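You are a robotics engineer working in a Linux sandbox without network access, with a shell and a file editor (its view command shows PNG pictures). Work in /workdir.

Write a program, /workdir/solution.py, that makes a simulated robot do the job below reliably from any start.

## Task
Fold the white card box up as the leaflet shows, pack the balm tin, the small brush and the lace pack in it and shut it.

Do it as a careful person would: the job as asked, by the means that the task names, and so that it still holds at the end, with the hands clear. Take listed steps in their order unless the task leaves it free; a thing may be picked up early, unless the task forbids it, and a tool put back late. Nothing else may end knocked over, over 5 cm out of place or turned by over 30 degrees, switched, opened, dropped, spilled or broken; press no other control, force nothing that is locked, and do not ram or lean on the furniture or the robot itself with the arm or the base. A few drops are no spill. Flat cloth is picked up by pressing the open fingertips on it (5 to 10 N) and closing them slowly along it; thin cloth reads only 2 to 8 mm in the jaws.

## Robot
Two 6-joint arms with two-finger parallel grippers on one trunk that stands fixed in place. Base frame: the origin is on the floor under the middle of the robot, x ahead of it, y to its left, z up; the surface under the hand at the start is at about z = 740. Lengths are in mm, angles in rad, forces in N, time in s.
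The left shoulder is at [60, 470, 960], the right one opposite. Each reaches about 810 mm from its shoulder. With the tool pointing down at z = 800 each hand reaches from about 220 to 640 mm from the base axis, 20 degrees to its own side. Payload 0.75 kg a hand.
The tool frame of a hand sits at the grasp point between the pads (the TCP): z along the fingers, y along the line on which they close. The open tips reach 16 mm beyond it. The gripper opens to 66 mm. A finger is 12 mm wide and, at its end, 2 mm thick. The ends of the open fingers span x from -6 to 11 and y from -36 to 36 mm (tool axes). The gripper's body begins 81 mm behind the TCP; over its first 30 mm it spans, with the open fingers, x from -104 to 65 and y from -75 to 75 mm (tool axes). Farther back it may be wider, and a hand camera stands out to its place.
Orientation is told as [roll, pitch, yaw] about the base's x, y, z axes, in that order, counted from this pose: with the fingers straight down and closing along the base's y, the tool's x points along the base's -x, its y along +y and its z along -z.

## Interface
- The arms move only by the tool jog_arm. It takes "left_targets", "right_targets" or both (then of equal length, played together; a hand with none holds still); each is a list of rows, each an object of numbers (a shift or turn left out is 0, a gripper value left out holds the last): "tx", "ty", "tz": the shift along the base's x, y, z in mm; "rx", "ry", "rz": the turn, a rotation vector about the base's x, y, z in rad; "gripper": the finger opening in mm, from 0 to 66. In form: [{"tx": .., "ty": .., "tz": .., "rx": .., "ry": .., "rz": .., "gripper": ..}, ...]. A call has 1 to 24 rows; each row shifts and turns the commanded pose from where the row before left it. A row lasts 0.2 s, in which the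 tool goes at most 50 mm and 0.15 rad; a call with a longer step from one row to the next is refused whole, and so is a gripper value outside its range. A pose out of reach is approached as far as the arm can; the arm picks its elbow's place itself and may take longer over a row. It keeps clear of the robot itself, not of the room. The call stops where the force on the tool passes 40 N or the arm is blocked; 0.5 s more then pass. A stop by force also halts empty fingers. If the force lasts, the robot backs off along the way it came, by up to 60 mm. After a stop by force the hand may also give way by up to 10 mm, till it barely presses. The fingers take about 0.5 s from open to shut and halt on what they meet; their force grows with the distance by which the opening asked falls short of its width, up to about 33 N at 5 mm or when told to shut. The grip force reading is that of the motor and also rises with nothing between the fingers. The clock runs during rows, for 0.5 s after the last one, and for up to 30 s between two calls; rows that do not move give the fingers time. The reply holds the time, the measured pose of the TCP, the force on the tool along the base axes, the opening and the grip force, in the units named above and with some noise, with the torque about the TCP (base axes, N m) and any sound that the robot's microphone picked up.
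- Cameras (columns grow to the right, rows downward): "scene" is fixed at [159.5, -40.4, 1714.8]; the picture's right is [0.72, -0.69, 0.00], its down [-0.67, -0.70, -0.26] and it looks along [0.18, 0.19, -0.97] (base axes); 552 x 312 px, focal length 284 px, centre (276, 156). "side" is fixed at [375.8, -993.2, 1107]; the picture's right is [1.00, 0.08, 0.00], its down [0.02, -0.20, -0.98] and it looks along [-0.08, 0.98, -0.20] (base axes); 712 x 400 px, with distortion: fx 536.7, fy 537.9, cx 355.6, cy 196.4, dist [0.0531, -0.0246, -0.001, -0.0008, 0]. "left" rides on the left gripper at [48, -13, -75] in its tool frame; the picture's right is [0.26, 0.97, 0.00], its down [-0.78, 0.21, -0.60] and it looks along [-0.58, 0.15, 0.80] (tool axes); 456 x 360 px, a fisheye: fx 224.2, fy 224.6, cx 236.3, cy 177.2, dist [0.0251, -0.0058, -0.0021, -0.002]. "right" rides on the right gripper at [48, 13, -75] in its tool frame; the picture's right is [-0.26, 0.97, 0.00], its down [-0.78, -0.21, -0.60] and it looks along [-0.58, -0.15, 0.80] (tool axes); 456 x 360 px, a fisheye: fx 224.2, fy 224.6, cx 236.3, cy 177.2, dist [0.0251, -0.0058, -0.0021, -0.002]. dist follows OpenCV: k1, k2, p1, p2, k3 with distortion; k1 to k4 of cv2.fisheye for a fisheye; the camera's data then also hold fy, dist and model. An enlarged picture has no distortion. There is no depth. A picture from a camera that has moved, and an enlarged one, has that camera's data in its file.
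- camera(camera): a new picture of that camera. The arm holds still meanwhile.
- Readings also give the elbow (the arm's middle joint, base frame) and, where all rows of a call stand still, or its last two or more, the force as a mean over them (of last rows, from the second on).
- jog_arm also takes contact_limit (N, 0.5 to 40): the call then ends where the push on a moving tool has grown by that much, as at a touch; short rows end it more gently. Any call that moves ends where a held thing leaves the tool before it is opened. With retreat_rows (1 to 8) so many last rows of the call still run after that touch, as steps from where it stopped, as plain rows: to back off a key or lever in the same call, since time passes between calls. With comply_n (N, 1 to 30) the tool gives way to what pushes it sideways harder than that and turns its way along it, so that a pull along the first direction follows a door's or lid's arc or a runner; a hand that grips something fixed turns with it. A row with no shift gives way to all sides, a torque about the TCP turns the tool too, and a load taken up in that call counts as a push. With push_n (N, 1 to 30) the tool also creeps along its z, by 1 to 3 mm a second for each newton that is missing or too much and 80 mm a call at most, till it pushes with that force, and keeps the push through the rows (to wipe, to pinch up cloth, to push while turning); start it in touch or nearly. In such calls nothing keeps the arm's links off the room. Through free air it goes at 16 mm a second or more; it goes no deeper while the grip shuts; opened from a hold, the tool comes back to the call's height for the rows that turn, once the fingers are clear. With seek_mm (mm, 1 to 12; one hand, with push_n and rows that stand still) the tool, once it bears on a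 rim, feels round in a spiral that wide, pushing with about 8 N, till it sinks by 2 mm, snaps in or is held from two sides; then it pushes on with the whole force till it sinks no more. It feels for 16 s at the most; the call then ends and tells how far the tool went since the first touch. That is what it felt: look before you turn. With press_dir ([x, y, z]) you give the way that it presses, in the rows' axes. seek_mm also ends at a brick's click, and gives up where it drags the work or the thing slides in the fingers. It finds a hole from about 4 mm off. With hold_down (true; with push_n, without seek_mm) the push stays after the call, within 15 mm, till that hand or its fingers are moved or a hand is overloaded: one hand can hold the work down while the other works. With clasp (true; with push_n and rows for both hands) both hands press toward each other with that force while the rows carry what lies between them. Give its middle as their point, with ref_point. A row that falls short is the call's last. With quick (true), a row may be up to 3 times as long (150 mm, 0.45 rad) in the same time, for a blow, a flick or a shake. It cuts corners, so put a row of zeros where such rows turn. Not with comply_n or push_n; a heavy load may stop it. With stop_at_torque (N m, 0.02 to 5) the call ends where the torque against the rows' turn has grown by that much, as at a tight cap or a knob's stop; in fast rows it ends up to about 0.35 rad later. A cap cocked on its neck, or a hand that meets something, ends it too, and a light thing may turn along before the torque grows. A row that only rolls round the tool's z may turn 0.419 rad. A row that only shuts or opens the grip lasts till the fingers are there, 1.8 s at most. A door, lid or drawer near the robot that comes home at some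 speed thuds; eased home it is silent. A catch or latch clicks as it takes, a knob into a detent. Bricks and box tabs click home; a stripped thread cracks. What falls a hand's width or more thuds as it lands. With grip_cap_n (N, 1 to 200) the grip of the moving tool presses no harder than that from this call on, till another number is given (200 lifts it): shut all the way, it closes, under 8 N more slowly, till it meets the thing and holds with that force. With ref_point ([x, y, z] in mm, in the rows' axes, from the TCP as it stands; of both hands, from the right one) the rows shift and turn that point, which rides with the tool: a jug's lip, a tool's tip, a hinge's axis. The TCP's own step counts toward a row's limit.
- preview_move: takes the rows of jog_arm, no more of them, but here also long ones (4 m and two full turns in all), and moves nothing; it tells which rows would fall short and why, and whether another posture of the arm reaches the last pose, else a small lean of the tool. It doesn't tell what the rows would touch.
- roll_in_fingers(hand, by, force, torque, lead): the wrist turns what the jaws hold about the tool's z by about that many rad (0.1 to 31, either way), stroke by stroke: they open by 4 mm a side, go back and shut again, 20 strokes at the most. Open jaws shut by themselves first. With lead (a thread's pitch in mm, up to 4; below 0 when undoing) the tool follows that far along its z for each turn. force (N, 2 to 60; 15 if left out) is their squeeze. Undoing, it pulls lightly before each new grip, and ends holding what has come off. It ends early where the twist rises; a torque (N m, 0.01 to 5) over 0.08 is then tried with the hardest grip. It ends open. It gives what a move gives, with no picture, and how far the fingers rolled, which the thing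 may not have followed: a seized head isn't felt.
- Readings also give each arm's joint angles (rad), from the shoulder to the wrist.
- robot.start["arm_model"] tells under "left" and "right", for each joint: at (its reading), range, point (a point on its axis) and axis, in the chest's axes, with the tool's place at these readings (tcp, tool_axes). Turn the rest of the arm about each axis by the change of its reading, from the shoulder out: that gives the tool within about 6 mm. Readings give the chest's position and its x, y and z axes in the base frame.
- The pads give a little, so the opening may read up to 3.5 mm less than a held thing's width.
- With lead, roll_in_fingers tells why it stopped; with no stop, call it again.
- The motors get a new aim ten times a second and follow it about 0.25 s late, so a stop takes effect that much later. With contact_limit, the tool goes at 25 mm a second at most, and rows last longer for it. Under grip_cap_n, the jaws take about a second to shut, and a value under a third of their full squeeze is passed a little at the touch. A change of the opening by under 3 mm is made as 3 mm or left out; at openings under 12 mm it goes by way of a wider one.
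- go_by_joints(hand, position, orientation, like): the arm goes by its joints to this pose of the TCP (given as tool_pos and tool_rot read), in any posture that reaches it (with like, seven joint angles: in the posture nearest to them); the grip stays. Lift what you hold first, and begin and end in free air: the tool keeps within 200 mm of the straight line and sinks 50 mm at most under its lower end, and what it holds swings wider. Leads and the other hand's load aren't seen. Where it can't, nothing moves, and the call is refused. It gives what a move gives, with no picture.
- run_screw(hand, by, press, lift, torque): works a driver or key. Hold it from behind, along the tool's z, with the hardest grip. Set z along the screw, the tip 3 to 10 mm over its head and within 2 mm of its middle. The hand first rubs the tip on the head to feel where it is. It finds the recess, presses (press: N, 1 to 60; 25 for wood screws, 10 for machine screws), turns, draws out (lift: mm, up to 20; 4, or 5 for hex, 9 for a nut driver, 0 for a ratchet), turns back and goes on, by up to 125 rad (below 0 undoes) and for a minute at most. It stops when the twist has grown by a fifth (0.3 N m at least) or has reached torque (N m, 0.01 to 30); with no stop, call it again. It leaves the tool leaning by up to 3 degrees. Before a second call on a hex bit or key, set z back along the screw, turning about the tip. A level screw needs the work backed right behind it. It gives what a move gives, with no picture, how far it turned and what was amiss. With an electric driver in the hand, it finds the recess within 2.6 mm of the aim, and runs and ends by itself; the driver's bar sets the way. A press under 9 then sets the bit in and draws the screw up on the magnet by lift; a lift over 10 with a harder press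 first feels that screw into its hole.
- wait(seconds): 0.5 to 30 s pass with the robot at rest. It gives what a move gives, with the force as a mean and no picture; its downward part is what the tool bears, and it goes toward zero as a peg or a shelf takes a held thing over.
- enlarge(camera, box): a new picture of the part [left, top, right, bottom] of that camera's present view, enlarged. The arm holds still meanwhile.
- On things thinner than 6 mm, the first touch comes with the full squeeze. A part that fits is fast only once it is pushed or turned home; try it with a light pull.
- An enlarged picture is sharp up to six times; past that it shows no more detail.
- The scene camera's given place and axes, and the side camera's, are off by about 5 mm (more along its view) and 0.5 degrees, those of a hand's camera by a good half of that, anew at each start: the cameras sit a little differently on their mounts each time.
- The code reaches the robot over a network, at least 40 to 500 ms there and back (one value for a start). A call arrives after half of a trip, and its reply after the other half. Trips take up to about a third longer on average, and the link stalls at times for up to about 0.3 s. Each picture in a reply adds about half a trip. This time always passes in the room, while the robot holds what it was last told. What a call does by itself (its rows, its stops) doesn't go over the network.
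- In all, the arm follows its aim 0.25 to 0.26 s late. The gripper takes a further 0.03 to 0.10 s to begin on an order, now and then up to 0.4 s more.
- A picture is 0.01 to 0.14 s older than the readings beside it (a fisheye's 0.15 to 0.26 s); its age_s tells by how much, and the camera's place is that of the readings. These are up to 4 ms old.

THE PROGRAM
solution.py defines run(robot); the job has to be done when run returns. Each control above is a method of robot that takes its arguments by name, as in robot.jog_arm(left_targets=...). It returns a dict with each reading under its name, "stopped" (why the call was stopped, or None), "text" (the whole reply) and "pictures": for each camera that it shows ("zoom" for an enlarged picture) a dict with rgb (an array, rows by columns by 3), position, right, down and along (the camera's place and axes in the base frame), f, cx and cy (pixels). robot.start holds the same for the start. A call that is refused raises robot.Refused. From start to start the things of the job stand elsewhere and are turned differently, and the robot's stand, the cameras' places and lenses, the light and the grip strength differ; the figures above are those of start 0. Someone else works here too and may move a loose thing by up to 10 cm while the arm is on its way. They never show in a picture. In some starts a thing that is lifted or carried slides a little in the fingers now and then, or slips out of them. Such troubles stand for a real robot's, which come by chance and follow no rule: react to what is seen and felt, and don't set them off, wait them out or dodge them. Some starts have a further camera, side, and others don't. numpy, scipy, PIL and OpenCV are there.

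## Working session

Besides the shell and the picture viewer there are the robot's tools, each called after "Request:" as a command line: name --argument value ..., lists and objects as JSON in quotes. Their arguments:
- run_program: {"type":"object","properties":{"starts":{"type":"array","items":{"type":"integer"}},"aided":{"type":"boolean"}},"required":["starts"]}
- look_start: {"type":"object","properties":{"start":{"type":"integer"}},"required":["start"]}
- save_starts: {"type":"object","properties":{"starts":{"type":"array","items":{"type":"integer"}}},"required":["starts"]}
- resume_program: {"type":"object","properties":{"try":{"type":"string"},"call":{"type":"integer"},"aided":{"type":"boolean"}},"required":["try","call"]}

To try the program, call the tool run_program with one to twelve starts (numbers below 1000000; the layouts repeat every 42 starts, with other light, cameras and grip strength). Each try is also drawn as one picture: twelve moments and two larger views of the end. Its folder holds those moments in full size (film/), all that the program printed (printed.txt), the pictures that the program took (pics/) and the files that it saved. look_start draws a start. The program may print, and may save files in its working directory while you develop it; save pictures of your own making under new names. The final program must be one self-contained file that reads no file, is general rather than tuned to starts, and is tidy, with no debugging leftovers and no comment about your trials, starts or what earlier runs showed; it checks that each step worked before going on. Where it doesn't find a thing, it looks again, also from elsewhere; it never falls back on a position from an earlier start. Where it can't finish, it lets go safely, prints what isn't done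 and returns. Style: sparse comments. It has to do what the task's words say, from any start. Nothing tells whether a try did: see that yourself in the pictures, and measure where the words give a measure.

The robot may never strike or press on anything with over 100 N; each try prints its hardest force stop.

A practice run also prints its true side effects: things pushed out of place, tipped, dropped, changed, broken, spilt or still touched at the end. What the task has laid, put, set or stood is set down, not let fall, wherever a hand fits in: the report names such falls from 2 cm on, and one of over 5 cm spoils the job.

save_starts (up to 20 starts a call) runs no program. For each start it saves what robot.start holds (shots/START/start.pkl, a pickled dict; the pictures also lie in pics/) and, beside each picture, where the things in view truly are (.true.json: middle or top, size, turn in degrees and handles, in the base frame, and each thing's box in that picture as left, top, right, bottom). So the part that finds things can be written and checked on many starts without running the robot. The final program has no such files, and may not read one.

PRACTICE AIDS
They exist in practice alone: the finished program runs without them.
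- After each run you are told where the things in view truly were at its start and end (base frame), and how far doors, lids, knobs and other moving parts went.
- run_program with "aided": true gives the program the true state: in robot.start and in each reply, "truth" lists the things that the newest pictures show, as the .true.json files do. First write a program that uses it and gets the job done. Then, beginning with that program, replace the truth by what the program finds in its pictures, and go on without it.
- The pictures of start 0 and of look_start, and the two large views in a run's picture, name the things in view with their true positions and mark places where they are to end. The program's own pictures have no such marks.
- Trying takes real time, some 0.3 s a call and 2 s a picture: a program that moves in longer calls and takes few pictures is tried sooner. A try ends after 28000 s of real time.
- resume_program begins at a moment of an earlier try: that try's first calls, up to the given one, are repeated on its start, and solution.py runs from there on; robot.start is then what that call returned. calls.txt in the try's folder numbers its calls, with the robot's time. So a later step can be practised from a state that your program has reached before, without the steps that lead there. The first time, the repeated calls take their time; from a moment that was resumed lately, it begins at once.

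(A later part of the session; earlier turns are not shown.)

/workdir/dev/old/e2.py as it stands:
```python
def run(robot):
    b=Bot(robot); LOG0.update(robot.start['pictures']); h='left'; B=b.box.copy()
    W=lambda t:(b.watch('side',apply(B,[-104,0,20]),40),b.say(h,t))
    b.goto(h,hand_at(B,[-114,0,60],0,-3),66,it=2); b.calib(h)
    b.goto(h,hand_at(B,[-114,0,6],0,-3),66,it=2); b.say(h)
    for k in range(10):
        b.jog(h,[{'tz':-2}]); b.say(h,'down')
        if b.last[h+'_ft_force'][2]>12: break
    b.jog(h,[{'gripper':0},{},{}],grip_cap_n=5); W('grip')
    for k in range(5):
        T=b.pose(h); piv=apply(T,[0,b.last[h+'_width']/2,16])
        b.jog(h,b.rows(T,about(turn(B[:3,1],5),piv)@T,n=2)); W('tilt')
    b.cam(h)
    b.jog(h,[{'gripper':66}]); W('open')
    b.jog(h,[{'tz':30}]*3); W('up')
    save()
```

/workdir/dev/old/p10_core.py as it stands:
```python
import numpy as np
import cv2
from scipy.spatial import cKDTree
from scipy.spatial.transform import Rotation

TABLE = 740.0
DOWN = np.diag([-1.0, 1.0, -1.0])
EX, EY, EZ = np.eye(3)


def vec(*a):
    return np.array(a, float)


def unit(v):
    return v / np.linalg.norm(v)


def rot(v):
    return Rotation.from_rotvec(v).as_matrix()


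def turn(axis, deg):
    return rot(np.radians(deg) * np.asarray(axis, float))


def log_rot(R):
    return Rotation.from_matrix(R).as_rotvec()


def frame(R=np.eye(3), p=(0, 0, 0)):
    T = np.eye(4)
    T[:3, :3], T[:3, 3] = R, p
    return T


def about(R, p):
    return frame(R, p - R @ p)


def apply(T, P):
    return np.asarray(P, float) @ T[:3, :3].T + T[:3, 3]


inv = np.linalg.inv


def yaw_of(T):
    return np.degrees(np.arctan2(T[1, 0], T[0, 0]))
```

```bash
cd /workdir/dev; cat p10_core.py p20_blank.py p40_arm.py p45_body.py
```

```text
import numpy as np
import cv2
from scipy.optimize import least_squares
from scipy.spatial import cKDTree
from scipy.spatial.transform import Rotation

TABLE = 740.0
DOWN = np.diag([-1.0, 1.0, -1.0])
EX, EY, EZ = np.eye(3)


def vec(*a):
    return np.array(a, float)


def unit(v):
    return v / np.linalg.norm(v)


def unit_rows(v):
    return v / (np.linalg.norm(v, axis=-1, keepdims=True) + 1e-9)


def dots(a, b):
    return (a * b).sum(-1, keepdims=True)


def rot(v):
    return cv2.Rodrigues(np.asarray(v, float))[0]


def turn(axis, deg):
    return rot(np.radians(deg) * np.asarray(axis, float))


def log_rot(R):
    return Rotation.from_matrix(R).as_rotvec()


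def frame(R=np.eye(3), p=(0, 0, 0)):
    T = np.eye(4)
    T[:3, :3], T[:3, 3] = R, p
    return T


def about(R, p):
    return frame(R, p - R @ p)


def apply(T, P):
    return np.asarray(P, float) @ T[:3, :3].T + T[:3, 3]


inv = np.linalg.inv


def yaw_of(T):
    return np.degrees(np.arctan2(T[1, 0], T[0, 0]))


def planar(x, y, yaw, z=TABLE):
    return frame(turn(EZ, yaw), (x, y, z))


def between(A, B, share):
    R = rot(share * log_rot(B[:3, :3] @ A[:3, :3].T)) @ A[:3, :3]
    return frame(R, A[:3, 3] + share * (B[:3, 3] - A[:3, 3]))


def gap(A, B):
    return np.linalg.norm(B[:3, 3] - A[:3, 3]), np.degrees(np.linalg.norm(log_rot(B[:3, :3] @ A[:3, :3].T)))


def raised(T, by):
    return frame(p=by * EZ) @ T


def grid(*axes):
    return np.stack(np.meshgrid(*axes, indexing="ij"), -1).reshape(-1, len(axes))


class Stuck(Exception):
    """A step that can't be brought about."""


# The blank in its own frame: origin in the middle of the floor panel, lid toward +y, z up.
HALF = 1.5


def mirrored(half):
    return half + [(-x, y) for x, y in half[::-1]]


def blank_panels():
    """name: (parent, point on the crease, crease axis, outline)"""
    panels = {
        "floor": (None, (0, 0), (1, 0), mirrored([(91.5, -71.5), (91.5, 71.5)])),
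        "front": ("floor", (0, -71.5), (-1, 0), mirrored([(93.5, -120.5), (93.5, -71.5)])),
        "top": ("front", (0, -120.5), (-1, 0), mirrored([(89.5, -127.4), (89.5, -120.5)])),
        "inner": ("top", (0, -127.4), (-1, 0), mirrored(
            [(33, -175), (35, -177.7), (66.3, -177.7), (68.3, -175), (86.5, -175), (89.5, -127.4)])),
        "back": ("floor", (0, 71.5), (1, 0), mirrored([(92, 71.5), (92, 120.6)])),
        "lid": ("back", (0, 120.6), (1, 0), mirrored([(87.2, 120.6), (87.2, 253.6)])),
        "flap": ("lid", (0, 253.6), (1, 0), mirrored([(81.5, 253.6), (71, 294)])),
    }
    for tag, s in (("R", 1), ("L", -1)):
        def side(pts):
            return [(s * x, y) for x, y in pts[::s]]
        panels["side" + tag] = ("floor", (91.5 * s, 0), (0, -s),
                                side([(91.5, -68.2), (141, -68.2), (141, 68.2), (91.5, 68.2)]))
        panels["fear" + tag] = ("side" + tag, (0, -68.2), (-1, 0),
                                side([(95.3, -127.7), (129, -127.7), (139, -108), (139, -68.2), (95.3, -68.2)]))
        panels["bear" + tag] = ("side" + tag, (0, 68.2), (1, 0),
                                side([(95.3, 68.2), (139, 68.2), (139, 105.5), (129.5, 124), (95.3, 124)]))
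        panels["wing" + tag] = ("lid", (87.2 * s, 0), (0, -s),
                                side([(87.2, 127), (96, 128.7), (103.8, 133.7), (111.4, 142), (121.3, 156.7),
                                      (128.5, 172.4), (128.5, 231.2), (87.2, 246.6)]))
    return panels


PANELS = blank_panels()
NAMES = list(PANELS)
HINGES = NAMES[1:]
INDEX = {n: i for i, n in enumerate(NAMES)}
PARENT = np.array([INDEX.get(PANELS[n][0], 0) for n in NAMES])
SLOTS = [[(s * x, y) for x, y in [(32, -67.3), (32, -62.8), (68.8, -62.8), (68.8, -67.3)][::s]] for s in (1, -1)]


def panel_frames(angles):
    """Flat blank coordinates to the box frame, for each panel."""
    out = [np.eye(4)]
    for name in HINGES:
        parent, point, axis, _ = PANELS[name]
        out.append(out[INDEX[parent]] @ about(turn((*axis, 0), angles.get(name, 0.0)), vec(*point, 0)))
    return np.array(out)


def carried_by(name):
    kids = [n for n in NAMES if PANELS[n][0] == name]
    return [INDEX[name]] + [i for k in kids for i in carried_by(k)]


def label_map():
    labels = np.full((1000, 600), 255, np.uint8)
    for i, outline in enumerate([PANELS[n][3] for n in NAMES]):
        cv2.fillPoly(labels, [np.round((np.array(outline) + (150, 190)) * 32).astype(np.int32)], i, shift=4)
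    return labels


LABELS = label_map()


def label_at(xy):
    ij = np.round((np.nan_to_num(xy[..., :2]) + (150, 190)).clip(-1, 600) * 2).astype(int)
    return LABELS[ij[..., 1].clip(0, 999), ij[..., 0].clip(0, 599)]


def edge_samples(step=4.0):
    """Points along the cut edges, and along the creases: place, outward normal and panel."""
    cuts, creases = [], []
    for i, outline in [(INDEX[n], PANELS[n][3]) for n in NAMES] + [(0, s) for s in SLOTS]:
        pts = np.array(outline, float)
        for a, b in zip(pts, np.roll(pts, -1, 0)):
            length = np.linalg.norm(b - a)
            t = (b - a) / length
            count = int(round(length / step))
            for k in range(count):
                p, n = a + (k + 0.5) / count * (b - a), vec(t[1], -t[0])
                beyond = label_at(p + 1.1 * n)
                if beyond in (255, i) or beyond == PARENT[i]:
                    (cuts if beyond in (255, i) else creases).append((*p, 0, *n, 0, i))
    return [(r[:, :3], r[:, 3:6], r[:, 6].astype(int)) for r in map(np.array, (cuts, creases))]


CUT_EDGES, CREASE_LINES = edge_samples()


def card_points(angles, step=6.0):
    """Points all over the panels, in the box frame."""
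    P = grid(np.arange(-140, 141, step), np.arange(-174, 295, step), [0.0])
    P, panel = P[label_at(P) < 255], label_at(P)[label_at(P) < 255]
    return placed(panel_frames(angles), np.r_[P, CUT_EDGES[0]], np.r_[P, CUT_EDGES[0]], np.r_[panel, CUT_EDGES[2]])[0]


def first_hit(frames, eye, points, *skip):
    """Along each ray from eye through a point: the share of that way to the first panel that isn't skipped."""
    e = np.einsum("pji,pj->pi", frames[:, :3, :3], eye - frames[:, :3, 3])[:, None]
    d = (points - eye) @ frames[:, :3, :3]
    t = (np.sign(e[..., 2]) * HALF - e[..., 2]) / np.where(abs(d[..., 2]) < 1e-9, 1e-9, d[..., 2])
    panel = np.arange(len(NAMES))[:, None]
    hit = (t > 0) & (label_at(e + t[..., None] * d) == panel)
    for own in skip:
        hit &= panel != own
    return np.where(hit, t, np.inf).min(0)


def placed(frames, at, out, panel):
    M = frames[panel]
    return np.einsum("nij,nj->ni", M[:, :3, :3], at) + M[:, :3, 3], np.einsum("nij,nj->ni", M[:, :3, :3], out), M[:, :3, 2]


def cut_borders(frames, eye, focal):
    middle, out, up = placed(frames, *CUT_EDGES)
    panel, far, sight = CUT_EDGES[2], np.linalg.norm(eye - middle, axis=1), unit_rows(eye - middle)
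    up = up * np.sign(dots(sight, up))
    face, cut = dots(sight, up), dots(sight, out)
    near, rear = middle + HALF * up, middle - HALF * up
    seen = first_hit(frames, eye, near - out, panel) > 1 - 1 / far
    behind = first_hit(frames, eye, np.where(cut > 0, rear + 3.5 * unit_rows(face * out - cut * up), near + 4 * out), panel)
    backed, brown = np.isfinite(behind), 2 * HALF * cut[:, 0] * focal / far > 1.2
    upper = seen & np.where(face[:, 0] > 0.12, brown | ~backed, brown & backed)
    lower = seen & brown & backed & (behind > 1 + 3 / far)
    along = np.cross(up, out)
    return [[v[upper] for v in (near, along, out - up * (cut > 0), panel)], [v[lower] for v in (rear, along, up, panel)]]


def crease_borders(frames, eye):
    middle, out, up = placed(frames, *CREASE_LINES)
    panel = CREASE_LINES[2]
    into_parent, along = placed(frames, *CREASE_LINES[:2], PARENT[panel])[1], np.cross(up, out)
    off = unit_rows(np.cross(eye - middle, along))
    off *= np.sign(dots(off, out - into_parent))
    rim = (dots(off, out) > -0.05) & (dots(off, into_parent) < 0.05)
    free = np.isinf(first_hit(frames, eye, middle + 2.5 * off)) & np.isinf(first_hit(frames, eye, middle + 6 * off))
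    return [v[rim[:, 0] & free] for v in (middle + HALF * off, along, off, PARENT[panel])]


def card_borders(frames, eye, focal):
    """Where a camera sees the white of the card end: place, tangent, the way off the white, and panel."""
    return [np.concatenate(v) for v in zip(*cut_borders(frames, eye, focal), crease_borders(frames, eye))]


def stance(K, at, lean=0.0, pitch=0.0, flip=False, side=0.0):
    """Fingertip frame, closing along K's x and leaning toward it; the point side mm along the jaws is put at at."""
    R = turn(EY, lean) @ turn(EX, pitch) @ turn(EZ, -90) @ DOWN
    return K @ frame(R @ turn(EZ, 180 * flip), vec(*at) - side * R[:, 1])


class Arm:
    """One arm. Its poses are frames midway between the fingertips, with the joints' offsets taken out."""

    def __init__(self, robot, hand, offsets):
        self.robot, self.hand, self.offsets, self.clicks = robot, hand, offsets, 0
        self.note(robot.start)
        self.lens = self.mount = self.other = None

    def note(self, reply):
        def get(key):
            return np.array(reply[f"{self.hand}_{key}"], float)
        self.read = frame(Rotation.from_euler("xyz", get("tool_rot")).as_matrix() @ DOWN, get("tool_pos"))
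        self.joints = get("joint angles")[[0, 1, 3, 4, 5, 6]]
        self.force, self.torque = get("ft_force"), get("wrist_torque")
        self.width, self.squeeze = float(get("width")), float(get("grasp_force"))
        self.clicks += reply["text"].partition("heard")[2].split("\n")[0].count("click")

    def true(self, read):
        return chain(self.hand, self.joints + self.offsets)[0] @ inv(chain(self.hand, self.joints)[0]) @ read

    @property
    def pose(self):
        return self.true(self.read) @ TIP

    def solve(self, T):
        return joints_for(self.hand, T @ inv(TIP))

    def raw(self, T, near):
        """What the readings tell when the fingertips are at T, and the joints' true angles there."""
        q = nearest_wrist(self.solve(T), near)
        return chain(self.hand, q - self.offsets)[0] @ inv(chain(self.hand, q)[0]) @ T @ inv(TIP), q

    def picture(self):
        return View(self.robot.camera(camera=self.hand)["pictures"][self.hand])

    def send(self, rows, **options):
        for i in range(0, len(rows), 24):
            reply = self.robot.jog_arm(**{self.hand + "_targets": rows[i:i + 24]}, **options)
            self.note(reply)
            self.other.note(reply)
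            if reply["stopped"]:
                return False
        return True

    def play(self, poses, grips=None, start=None, step=38.0, swing=7.0, **options):
        """Through these poses in one go, counted from start (else from where the hand is)."""
        A, rows = self.pose if start is None else start, []
        P, q = self.raw(A, self.joints)
        for i, B in enumerate(poses):
            far, angle = gap(A, B)
            count = int(max(far / step, angle / swing)) + 1
            for k in range(count):
                Q, q = self.raw(between(A, B, (k + 1) / count), q)
                move = np.r_[Q[:3, 3] - P[:3, 3], log_rot(Q[:3, :3] @ P[:3, :3].T)]
                parts = int(max(np.linalg.norm(move[:3]) / 49, np.linalg.norm(move[3:]) / 0.148)) + 1
                row = dict(zip(("tx", "ty", "tz", "rx", "ry", "rz"), map(float, move / parts)))
                if grips is not None and grips[i] is not None:
                    row["gripper"] = float(np.clip(grips[i], 0, 66))
                rows, P = rows + [row] * parts, Q
            A = B
        return self.send(rows, **options)

    def go(self, T, grip=None, within=1.5, tries=4, **options):
        """To a pose in free air, correcting till it is there."""
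        stops = 0
        for _ in range(tries):
            stops += not self.play([T], [grip], **options)
            if stops > 1:
                return False
            far, angle = gap(self.pose, T)
            if far < within and angle < within / 2:
                break
        return gap(self.pose, T)[0] < max(8, within)

    def nudge(self, by, grip=None, **options):
        return self.play([frame(p=by) @ self.pose], [grip], **options)

    def grip(self, width, cap=200):
        return self.send([{"gripper": float(width)}], grip_cap_n=cap)

    def tipped(self, T, span=562.0):
        """T, leant toward the shoulder about its fingertips as far as the reach asks for."""
        axis = unit(np.cross(T[:3, 3] - SHOULDER[self.hand], EZ))
        for angle in range(0, 50, 2):
            leant = about(turn(axis, angle), T[:3, 3]) @ T
            if np.linalg.norm(apply(leant, -216 * EZ) - SHOULDER[self.hand]) < span:
                break
        return leant

    def strain(self, poses):
        """How awkward runs of poses are for the joints: 0 if easy, over 10 if they can't be done."""
        poses = np.asarray(poses)
        q = self.solve(poses)
        q[..., 3::2] = np.unwrap(q[..., 3::2], axis=-2)
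        room = np.minimum(q - JOINT_LOW, JOINT_HIGH - q).min((-1, -2))
        span = np.linalg.norm(poses[..., :3, 3] - 216 * poses[..., :3, 2] - SHOULDER[self.hand], axis=-1).max(-1)
        worst = np.max([(0.35 - room) / 0.3, (0.45 - q[..., 4].min(-1)) / 0.4, (span - 555) / 45], 0)
        return 10 * worst.clip(0) ** 2

    def travel(self, T, grip=None, height=TABLE + 130, within=4.0):
        """Up, across by the joints' way, and down to T."""
        first, top = (raised(P, max(0, height - P[2, 3])) for P in (self.pose, T))
        poses = [first]
        start, end = nearest_wrist(self.solve(poses[0]), self.joints), self.solve(top)
        count = int(abs(end - start).max() / 0.35) + 1
        for k in range(1, count):
            R = chain(self.hand, start + (end - start) * k / count)[0][:3, :3]
            poses.append(frame(R, between(poses[0], top, k / count)[:3, 3]))
        self.play(poses + [top], [None] + [grip] * len(poses))
        if gap(self.pose, top)[0] > 30 and not self.go(top, grip, 15):
            raise Stuck(f"the {self.hand} arm is held up on its way")
        return self.go(T, grip, within)

    def press(self, force, most=50.0, over=None):
        """Down in small steps till the reading has that force; with a frame given, the tips are kept over it."""
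        while self.force[2] < force and most > 0:
            step = float(np.clip((force + 1 - self.force[2]) / (4 if self.force[2] < 7 else 6), 0.7, 4.0))
            most -= step
            x, y = (0, 0) if over is None else ((over - self.pose)[:2, 3] / 2).clip(-1.5, 1.5)
            if not self.send([{"tx": float(x), "ty": float(y), "tz": -step}]):
                return False
        if self.force[2] > force + 7:
            self.send([{"tz": float(self.force[2] - force - 3) / 6}])
        return most > 0

    def slide(self, T, force):
        """Along the table to T, keeping up the press."""
        for _ in range(int(gap(self.pose, T)[0] / 25 + gap(self.pose, T)[1] / 8) + 4):
            far, angle = gap(self.pose, T)
            if far < 3 and angle < 1.5:
                break
            B = between(self.pose, T, 1 / max(1, far / 25, angle / 8))
            B[2, 3] = self.pose[2, 3] + np.clip((self.force[2] - force) / 4, -2, 3)
            if not self.play([B], step=9, swing=3):
                return False
        return True


def block(x, y, h, step=14.0):
    axes = [np.linspace(a, b, int(np.ceil((b - a) / step)) + 1) for a, b in (x, y, (-h[1], -h[0]))]
    P = np.stack(np.meshgrid(*axes), -1).reshape(-1, 3)
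    return P[((P == P.min(0)) | (P == P.max(0))).any(1)]


BODY = np.vstack([block((-30, 30), (-75, 75), (97, 121)), block((-112, -30), (-24, 24), (106, 158)),
                  block((30, 68), (-36, 36), (76, 120)), block((-36, 36), (-36, 36), (121, 250), 20)])


def gripper(opening):
    """Points on the gripper's surface, in the fingertip frame."""
    h = np.arange(0, 97, 8.0)
    wide, thick = np.interp(h, (0, 20, 62), (5, 10, 30)), np.interp(h, (0, 62), (2, 26))
    fingers = [np.stack([a * wide, b * (opening / 2 + c * thick), -h], 1)
               for a in (-1, 0, 1) for b in (-1, 1) for c in (0, 1)]
    return np.vstack(fingers + [BODY])


def clearance(P, Q):
    return cKDTree(P).query(Q)[0].min()
```

```bash
cd /workdir/dev; cat p64_things.py p38_bench.py t_dev.py e2.py e3.py
```

```text
BERTHS = {"small brush": (-22, -22), "lace pack": (-30, 26), "balm tin": (50, 16)}


class Carrier:
    """Finds, takes and sets down the things that are to be packed."""

    def __init__(self, cell):
        self.cell = cell

    def spot(self, name, view, arm, reach):
        """Looks for a thing in a picture, round its last known place."""
        cell, near = self.cell, self.cell.things[name][:3, 3]
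        patch = Patch(view, cell.box.camera(view.pose, arm)[0], near[:2] - reach - 70, near[:2] + reach + 70, 1 + reach / 150)
        card = card_polygons(cell.box.pose, cell.box.angles)
        patch.known &= ~patch.mask(card, 4)
        patch.known &= ~patch.mask([patch.solid(n, T) for n, T in cell.things.items() if n != name], 3)
        ground = (cell.bench.at(cell.bench.room, patch.xy) > 10) & (patch.xy[..., 0] > cell.bench.front + 15) & patch.known
        if ground.sum() < 200:
            return False
        patch.settle(ground)
        pose, fit = patch.find(name, near, reach)
        trace_thing(name, pose, fit, arm)
        if fit > 0.45:
            cell.things[name] = pose
        return fit > 0.45

    def search(self, name):
        self.cell.park(*self.cell.arms)
        for reach in (40, 160, 400):
            if self.spot(name, self.cell.scene(self.cell.things[name][:3, 3], 2 * reach + 160), None, reach):
                return
        raise Stuck(f"the {name} can't be found")

    def grasps(self, name):
        """Ways to hold a thing, in its own frame."""
        headings = np.arange(0, 360, 30) if name == "balm tin" else (90, 270)
        return [Move(arm, [stance(planar(0, 0, heading, 0), (0, 0, 5 + abs(lean) / 3), lean, pitch)], 60,
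                     (lean / 9) ** 2 + (pitch / 22) ** 2)
                for arm in self.cell.arms for heading, lean, pitch in grid(headings, (-12, 0, 12), (-30, -15, 0, 15, 30))]

    def others(self, name):
        return np.vstack([apply(T, block(*[(-a / 2, a / 2) for a in THINGS[n][0][:2]], (-20, 0), 9))
                          for n, T in self.cell.things.items() if n != name])

    def plan(self, name, goals, prices, boxed=False):
        """The cheapest grasp that serves both where the thing lies and at one of the goals: cost, grasp, goal."""
        cell, here, best = self.cell, self.cell.things[name], (np.inf,)
        card = apply(cell.box.pose, card_points(cell.box.angles))
        moves = keep_off(self.grasps(name), apply(inv(here), np.r_[self.others(name), card[card[:, 2] > TABLE + 5]]), 5, 0)
        for move in moves:
            cost = cell.cost(move, here[None])[0]
            if cost < best[0]:
                costs = cost - move.price + prices + cell.cost(move, goals)
                if boxed:
                    costs += [keep_off([Move(None, goal @ move.poses, THINGS[name][0][1] + 6)], card, 6, 20)[0].price for goal in goals]
                best = min(best, (costs.min(), move, goals[costs.argmin()]), key=lambda b: b[0])
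        return best

    def free_spots(self, name, keep_out):
        """Places on the bare table, clear of the other things and of the given outlines, and their prices."""
        bench, here = self.cell.bench, self.cell.things[name]
        spots = grid(np.arange(bench.front + 45, 700, 18.0), np.arange(-380, 420, 18.0), np.arange(0, 360, 30.0))
        spots = spots[bench.at(bench.room, spots) > 30]
        places = np.array([planar(*p) for p in spots])
        rim = block(*[(-a / 2, a / 2) for a in vec(*THINGS[name][0][:2]) + (0, 30)], (0, 0), 20)
        P = spread_over(places, rim)
        room = np.minimum(bench.at(bench.room, P), P[..., 0] - bench.front - 8).min(1)
        room = np.minimum(room, cKDTree(np.r_[self.others(name), keep_out][:, :2]).query(P[..., :2])[0].min(1) - 14)
        prices = ((14 - room).clip(0) / 5) ** 2 + np.linalg.norm(places[:, :2, 3] - here[:2, 3], axis=1) / 200
        keep = np.argsort(prices)[:500]
        return places[keep], prices[keep]

    def take(self, name, planner):
        """Picks a thing up for the goal that the planner gives; tells the grasp and the goal."""
        cell, width = self.cell, THINGS[name][0][1]
        for _ in range(6):
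            here = cell.things[name]
            _, move, goal = planner()
            arm, T = move.arm, move.poses[0]
            cell.park(arm.other)
            arm.travel(raised(here @ T, 70), 66, cell.headroom(), 6)
            if not self.spot(name, arm.picture(), arm, 50):
                self.search(name)
                continue
            turned = (yaw_of(cell.things[name]) - yaw_of(here) + 90) % 180 - 90
            cell.things[name] = planar(*cell.things[name][:2, 3], yaw_of(here) + turned * (name != "balm tin"))
            if gap(here, cell.things[name])[0] > 25 or gap(here, cell.things[name])[1] > 20:
                continue
            here = cell.things[name]
            arm.go(raised(here @ T, 26), min(66, width + 26), 2)
            if arm.go(here @ T, within=2, tries=2) and arm.pose[2, 3] < (here @ T)[2, 3] + 6:
                arm.grip(0, 22)
                trace("taken", arm, here)
                if width - 7 < arm.width < width + 4:
                    return arm, inv(here) @ raised(arm.pose, 0), goal
                arm.grip(66)
            arm.nudge(70 * EZ)
        raise Stuck(f"the {name} can't be picked up")

    def carry(self, name, planner, height):
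        """Moves a thing to the planner's goal; False if it is lost on the way."""
        arm, T, goal = self.take(name, planner)
        width = THINGS[name][0][1]
        T[:2, 3] -= (T[:3, 3] @ T[:3, 1]) * unit(T[:2, 1]) * (abs(T[2, 1]) < 0.1)
        arm.travel(raised(goal @ T, height), None, (goal @ T)[2, 3] + height)
        if arm.width > width - 7:
            arm.go(raised(goal @ T, 8), within=2, tries=3)
            rest = arm.force[2]
            arm.play([raised(goal @ T, 1)], step=6)
            arm.press(rest + 5, 6)
            self.cell.things[name] = goal
            trace("placed", arm, goal)
        held = arm.width > width - 7
        arm.grip(arm.width + 9)
        arm.nudge((height + 15) * EZ)
        return held

    def clear(self, keep_out):
        """Sets aside the things that lie near these points."""
        cell, tree = self.cell, cKDTree(keep_out[:, :2])
        for name in sorted(THINGS, key=lambda n: cell.things[n][1, 3]):
            for _ in range(4):
                if tree.query(footprint(name, cell.things[name])[:, :2])[0].min() > 14:
                    break
                self.carry(name, lambda: self.plan(name, *self.free_spots(name, keep_out)), 45)
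                self.search(name)


# name: length, width and height; then the length, width, bottom and top of what stands out in a picture
THINGS = {"lace pack": ((85, 36, 19), (85, 36, 0, 19)), "small brush": ((100, 32, 20), (95, 28, 8, 19)),
          "balm tin": ((52, 52, 20), (52, 52, 0, 20))}


def outline_of(name, length, width):
    if name == "balm tin":
        return np.array([(np.cos(a), np.sin(a)) for a in np.arange(20) * np.pi / 10]) * length / 2
    return np.array([(-1, -1), (1, -1), (1, 1), (-1, 1)]) * vec(length, width) / 2


def footprint(name, pose):
    return apply(pose, np.pad(outline_of(name, *THINGS[name][0][:2]), ((0, 0), (0, 1))))


def card_polygons(pose, angles):
    return [apply(pose @ F, [(*p, 0) for p in PANELS[n][3]]) for n, F in zip(NAMES, panel_frames(angles))]


class Patch:
    """A picture laid flat on the table's plane, with what stands out from the ground's colour."""

    def __init__(self, view, camera, low, high, cell):
        self.eye, self.low, self.cell = camera[:3, 3], vec(*low), cell
        self.xy = np.stack(np.meshgrid(*[np.arange(a, b, cell) for a, b in zip(low, high)], indexing="ij"), -1)
        uv = view.pixel(apply(inv(camera), np.dstack([self.xy, np.full(self.xy.shape[:2], TABLE)])))
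        colour = sample(view.colour, uv)
        self.known = view.inside(uv, 1) & (sample(view.fingers(), uv) == 0)
        self.grey = colour.mean(-1)
        self.hue = np.log(colour + 6) @ np.array([[-1, -0.5], [0, 1], [1, -0.5]])

    def mask(self, polygons, grow=0.0):
        """The cells that these solids hide."""
        out = np.zeros(self.known.shape, np.uint8)
        for P in polygons:
            flat = self.eye[:2] + (P[:, :2] - self.eye[:2]) * (self.eye[2] - TABLE) / (self.eye[2] - P[:, 2:])
            cv2.fillConvexPoly(out, cv2.convexHull(np.round((flat - self.low)[:, ::-1] / self.cell * 16).astype(np.int32)), 1, shift=4)
        return cv2.dilate(out, disc(grow / self.cell)) > 0

    def settle(self, ground):
        """Takes the ground's colour from the given cells."""
        cool, green = np.moveaxis(self.hue - np.median(self.hue[ground & self.known], 0), -1, 0)
        level = cv2.morphologyEx(cv2.blur(self.grey, (3, 3)), cv2.MORPH_CLOSE, disc(26 / self.cell))
        self.dark = ((0.82 - self.grey / (level + 1)) / 0.3).clip(0, 1)
        self.green = ((green - 0.1) / 0.1).clip(0, 1) * (cool > 0.2)
        self.blue = ((cool - 0.47) / 0.1).clip(0, 1) * (green < 0.04)
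        self.tinted = ((np.hypot(np.where(cool > 0, cool, cool / 2), green) - 0.13) / 0.14).clip(0, 1)
        self.busy = np.maximum(self.tinted, self.dark)

    def solid(self, name, pose):
        length, width, bottom, top = THINGS[name][1]
        return apply(pose, [(*p, z) for p in outline_of(name, length, width) for z in (bottom, top)])

    def match(self, name, near, yaws, reach):
        """The best place for a thing's outline within reach of a point, and how well it fits there (up to 1)."""
        fill = {"lace pack": self.blue, "small brush": self.dark * (1 - self.blue) * (1 - self.green),
                "balm tin": self.busy * (1 - self.blue)}[name]
        fill = cv2.morphologyEx(fill.astype(np.float32), cv2.MORPH_CLOSE, disc(3.5 / self.cell))
        fill = np.where(self.known, fill, 0.4)
        round_it = np.where(self.known, self.tinted if name == "lace pack" else self.busy, 0.15)
        i, j = np.round((near[:2] - self.low) / self.cell).astype(int)
        half, best = int(75 / self.cell), (-np.inf,)
        for yaw in yaws[:1] if name == "balm tin" else yaws:
            shape = [self.solid(name, planar(*self.xy[i, j], yaw))]
            inner, outer = (np.pad(self.mask(shape, grow), half)[i:i + 2 * half + 1, j:j + 2 * half + 1] for grow in (0, 7))
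            ring = outer & ~inner
            score = cv2.filter2D(fill, -1, inner / inner.sum()) - cv2.filter2D(round_it, -1, ring / ring.sum())
            score[np.linalg.norm(self.xy - near[:2], axis=-1) > reach] = -1
            best = max(best, (score.max(), *self.xy[np.unravel_index(score.argmax(), score.shape)], yaw))
        return planar(*best[1:]), best[0]

    def find(self, name, near, reach):
        pose, _ = self.match(name, near, np.arange(0, 180, 10.0), reach)
        return self.match(name, pose[:3, 3], yaw_of(pose) + np.arange(-8, 8.1, 2), 12)


class Bench:
    """Where the table is bare, and how high the things on and round it may stand."""

    def __init__(self, patch, movable):
        self.low, self.cell = patch.low, patch.cell
        bare = ((patch.busy < 0.6) & patch.known | movable).astype(np.uint8)
        bare = cv2.morphologyEx(cv2.morphologyEx(bare, cv2.MORPH_CLOSE, disc(1)), cv2.MORPH_OPEN, disc(2))
        parts = cv2.connectedComponents(bare)[1]
        bare = parts == np.bincount(parts[movable & (parts > 0)]).argmax()
        x, y = patch.xy[..., 0], patch.xy[..., 1]
        middle = abs(y[0] - 150) < 350
        self.front = np.median(x[bare.argmax(0), 0][middle])
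        self.end = np.percentile(y[0, -1 - bare[:, ::-1].argmax(1)][bare.any(1)], 90)
        bare = np.where(x < self.front + 20, (x > 190) & (y < self.end), bare)
        inward, outward = (cv2.distanceTransform(m.astype(np.uint8), cv2.DIST_L2, 5) for m in (bare, ~bare))
        self.room = (inward - outward) * self.cell
        flat = bare | (cv2.blur(patch.green, (9, 9)) > 0.3)
        height = np.where(flat, 0, 55 + 1.3 * self.cell * cv2.distanceTransform((~flat).astype(np.uint8), cv2.DIST_L2, 5))
        height = np.where(x < 195, 100 * (x < 175), np.where(y > self.end + 10, 900, height.clip(0, 280)))
        self.height = cv2.blur(cv2.dilate(height.astype(np.float32), disc(14 / self.cell)), (3, 3))
        self.fixed = self.room, self.height

    def clutter(self, outlines):
        """Counts these low things among the obstacles, in place of those given before."""
        free = np.ones(self.room.shape, np.uint8)
        for P in outlines:
            cv2.fillConvexPoly(free, np.round((P[:, :2] - self.low)[:, ::-1] / self.cell).astype(np.int32), 0)
        far = cv2.distanceTransform(free, cv2.DIST_L2, 5) * self.cell
        self.room, self.height = np.minimum(self.fixed[0], far), np.maximum(self.fixed[1], 22 * (far < 10))

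    def at(self, layer, P):
        ij = np.round((P[..., :2] - self.low) / self.cell).astype(int)
        return layer[ij[..., 0].clip(0, layer.shape[0] - 1), ij[..., 1].clip(0, layer.shape[1] - 1)]


import pickle, builtins, atexit, os, glob, traceback
np.set_printoptions(precision=1, suppress=True, linewidth=200)
LOG=[]; TRUE={'ang':{n:0.0 for n in HINGES},'things':{},'pose':np.eye(4),'tb':(0,0,0,0,0)}; DEV={'base':0}
_f=open('out.txt','w')
def say(*a): builtins.print(*a,file=_f,flush=True)
def save(): pickle.dump(LOG,open('log.pkl','wb'))
atexit.register(save)
SHORT={'white card box '+k:v for k,v in {'back wall':'back','lid':'lid','lid flap':'flap','front wall':'front','wall top':'top','inner wall':'inner','left side':'sideL','right side':'sideR','left front ear':'fearL','right front ear':'fearR','left back ear':'bearL','right back ear':'bearR','left lid wing':'wingL','right lid wing':'wingR'}.items()}
def now(): return f'#{len(LOG)-1}'
class Spy:
    def __init__(s,robot):
        s.r=robot; s.start=robot.start; s.Refused=robot.Refused; DEV.update(spy=s); s.take('start',{},robot.start)
    def take(s,name,k,rep):
        for t in rep.get('truth') or []:
            TRUE['things'][t['name']]=t
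            if t['name'] in SHORT: TRUE['ang'][SHORT[t['name']]]=t['now']
            if t['name']=='white card box': TRUE['pose']=frame(turn(EZ,t['yaw']),[*t['centre'][:2],741.5]); TRUE['tb']=(*t['centre'],t['yaw'],t['tilt'])
        LOG.append((name,dict({x:y for x,y in rep.items() if x!='text'},kw=k,pictures=rep.get('pictures',{}),true=dict(pose=TRUE.get('pose'),ang=dict(TRUE['ang']),tb=TRUE.get('tb')))))
        if rep.get('text') and 'heard' in rep['text']: say(now(),'TEXT',[l[:80] for l in rep['text'].split('\n') if 'heard' in l])
        if rep.get('stopped'): say(now(),'STOP',rep['stopped'][15:52])
        return rep
    def __getattr__(s,name): return lambda **k: s.take(name,k,getattr(s.r,name)(**k))
def which(robot):
    for f in glob.glob('/workdir/shots/*/start.pkl'):
        st=pickle.load(open(f,'rb'))
        if np.allclose(st['left_tool_pos'],robot.start['left_tool_pos'],atol=0.6) and np.allclose(st['right_tool_pos'],robot.start['right_tool_pos'],atol=0.6): return int(f.split('/')[-2])
def watch(P,half=55):
    c='side' if 'side' in DEV['spy'].start['pictures'] and DEV.get('cam')!='scene' else 'scene'
    v=View(DEV['spy'].start['pictures'][c]); u=v.project(np.array(P)); a=v.w/v.h; half*=0.6 if c=='scene' else 1
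    x=np.clip(u[0]-half*a,0,v.w-2*half*a); y=np.clip(u[1]-half,0,v.h-2*half)
    return DEV['spy'].enlarge(camera=c,box=[int(t) for t in (x,y,x+2*half*a,y+2*half)])
def changes():
    A=TRUE['ang']; last=DEV.setdefault('last',{}); ch={k:v for k,v in A.items() if abs(v-last.get(k,0))>1.5}; last.update(ch)
    return ' '.join(f'{k}={v:.0f}' for k,v in ch.items())+' | '+' '.join('%.0f'%x for x in TRUE['tb'])
def trace(tag,arm,K=None):
    pic=tag.split()[0] in DEV.get('show',())
    if not pic and tag.split()[0] not in DEV.get('tell',()): return
    if pic: watch(arm.pose[:3,3],DEV.get('half',55))
    T=inv(DEV['job'].box.pose if K is None else K)@arm.pose
    say(now(),tag,T[:3,3],'w%.1f g%.0f Fz%.0f'%(arm.width,arm.squeeze,arm.force[2]),'| '+changes() if pic else '')
_update=Tracker.update
def _logged(s,view,arm,*a,**k):
    before=s.x.copy(),s.cov.copy(); loose=[n for n in HINGES if s.doubt(n)>6]; ok=_update(s,view,arm,*a,**k); E=inv(TRUE['pose'])@s.pose
    LOG[-1][1]['fit']=(before,s.x.copy(),None if arm is None else (arm.hand,arm.joints,arm.lens,arm.mount))
    T=TRUE['ang']; aided=bool(TRUE['things'])
    bad=[f"{n} {s.angles[n]:.0f}/{T[n]:.0f}?{s.doubt(n):.0f}" for n in HINGES if aided and abs(s.angles[n]-T[n])>max(7,2.5*s.doubt(n))]
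    if not ok or DEV.get('looks') or (bad and bad!=DEV.get('bad')): say(now(),'look',arm.hand[0] if arm else 's','ok' if ok else 'BAD',f'{s.matched.sum()}/{s.visible.sum()}','err %.0f %.0f %.0f'%(*E[:2,3],yaw_of(E)) if aided else '',*bad)
    DEV['bad']=bad
    return ok
Tracker.update=_logged
def _state(s): return {k:v for k,v in s.__dict__.items() if k!='robot'}
class _P(pickle.Pickler):
    def persistent_id(s,o): return o.__name__ if isinstance(o,type) and globals().get(o.__name__) is o and o.__module__==Cell.__module__ else None
    def reducer_override(s,o):
        if type(o).__module__==Cell.__module__ and not isinstance(o,type) and hasattr(o,'__dict__') and not callable(o): return (object.__new__,(type(o),),_state(o))
        return NotImplemented
def mark(tag):
    n=DEV['base']+len(LOG)-1; say('MARK',tag,n)
    with open(f'mark_{tag}.pkl','wb') as f: _P(f).dump(dict(job=DEV['job'],call=n,true=TRUE,start=DEV['spy'].start))
def fresh(robot,cls):
    DEV['job']=job=cls(Spy(robot)); return job
def resume(robot,path):
    class U(pickle.Unpickler):
        def persistent_load(s,n): return globals()[n]
    d=U(open(glob.glob('/workdir/runs/'+path)[0],'rb')).load(); job=DEV['job']=d['job']; DEV['base']=d['call']; TRUE.update(d['true'])
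    job.robot=Spy(robot); job.robot.start=d['start']
    for a in job.arms: a.__dict__.setdefault("clicks",0); a.robot=job.robot; a.offsets=job.box.x[PART[a.hand]]
    return job
def trace_thing(name,pose,fit,arm):
    t=TRUE['things'].get(name)
    if fit<0.55 or DEV.get('spots'): say(now(),'spot',name[:5],arm.hand[0] if arm else 's','q%.2f'%fit,'%.0f %.0f %.0f'%(*pose[:2,3],yaw_of(pose)),'err %.0f %.0f %.0f'%(*(pose[:2,3]-t['centre'][:2]),(yaw_of(pose)-t['yaw']+90)%180-90) if t else '')
def note_round(p,attempt):
    t=TRUE['ang'][p.name]; u=DEV.pop('used',None)
    DEV.setdefault('rounds',[now()]).append('%.0f'%p.angle+('/%.0f'%t if TRUE['things'] and abs(t-p.angle)>2.5 else '')+('%s'%(u,) if u else '').replace(' ',''))
    DEV.setdefault('from',p.cell.box.pose)
def end_rounds(p): say(p.name,*DEV.pop('rounds'),now(),'f%d p%.1f'%(p.move.flip,p.move.pitch),fmt(DEV.pop('from')),fmt(p.cell.box.pose))
def fmt(T): return '(%.0f %.0f %.0f)'%(*T[:2,3],yaw_of(T))
def guarded(f):
    def run(robot):
        try: f(robot)
        except BaseException: say(traceback.format_exc()[-900:])
        save()
    return run
VARIANTS=[(20,6,21),(30,6,21),(20,12,21),(26,0,26)]
def variant(k):
    DEV['n']=DEV.get('n',-1)+1; v=VARIANTS[DEV['n']%len(VARIANTS)]; DEV['used']=v; return v
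DEV['variant']=variant
@guarded
def run(robot):
    j=fresh(robot,Job); DEV['cam']='scene'; DEV['show']=('shut','swept','squeezed','ridge')
    j.survey(); j.calibrate(j.right); j.park(j.right); mark('cal')
    j.make_room(); mark('room')
    j.bend_panels(); j.turn_ears(); j.close_front()
@guarded
def run(robot):
    j=resume(robot,'052_start12/mark_front.pkl'); DEV['cam']='scene'; DEV['show']=('under','lifted','pushed','tucked','entered','left','down','seated','off')
    j.stand_lid(); say(j.box.angles['back'],j.box.angles['lid'],j.box.angles['flap'],changes()); j.shut_lid()
    j.park(*j.arms); j.robot.wait(seconds=5); watch(j.box.pose[:3,3],90); say(changes())
```

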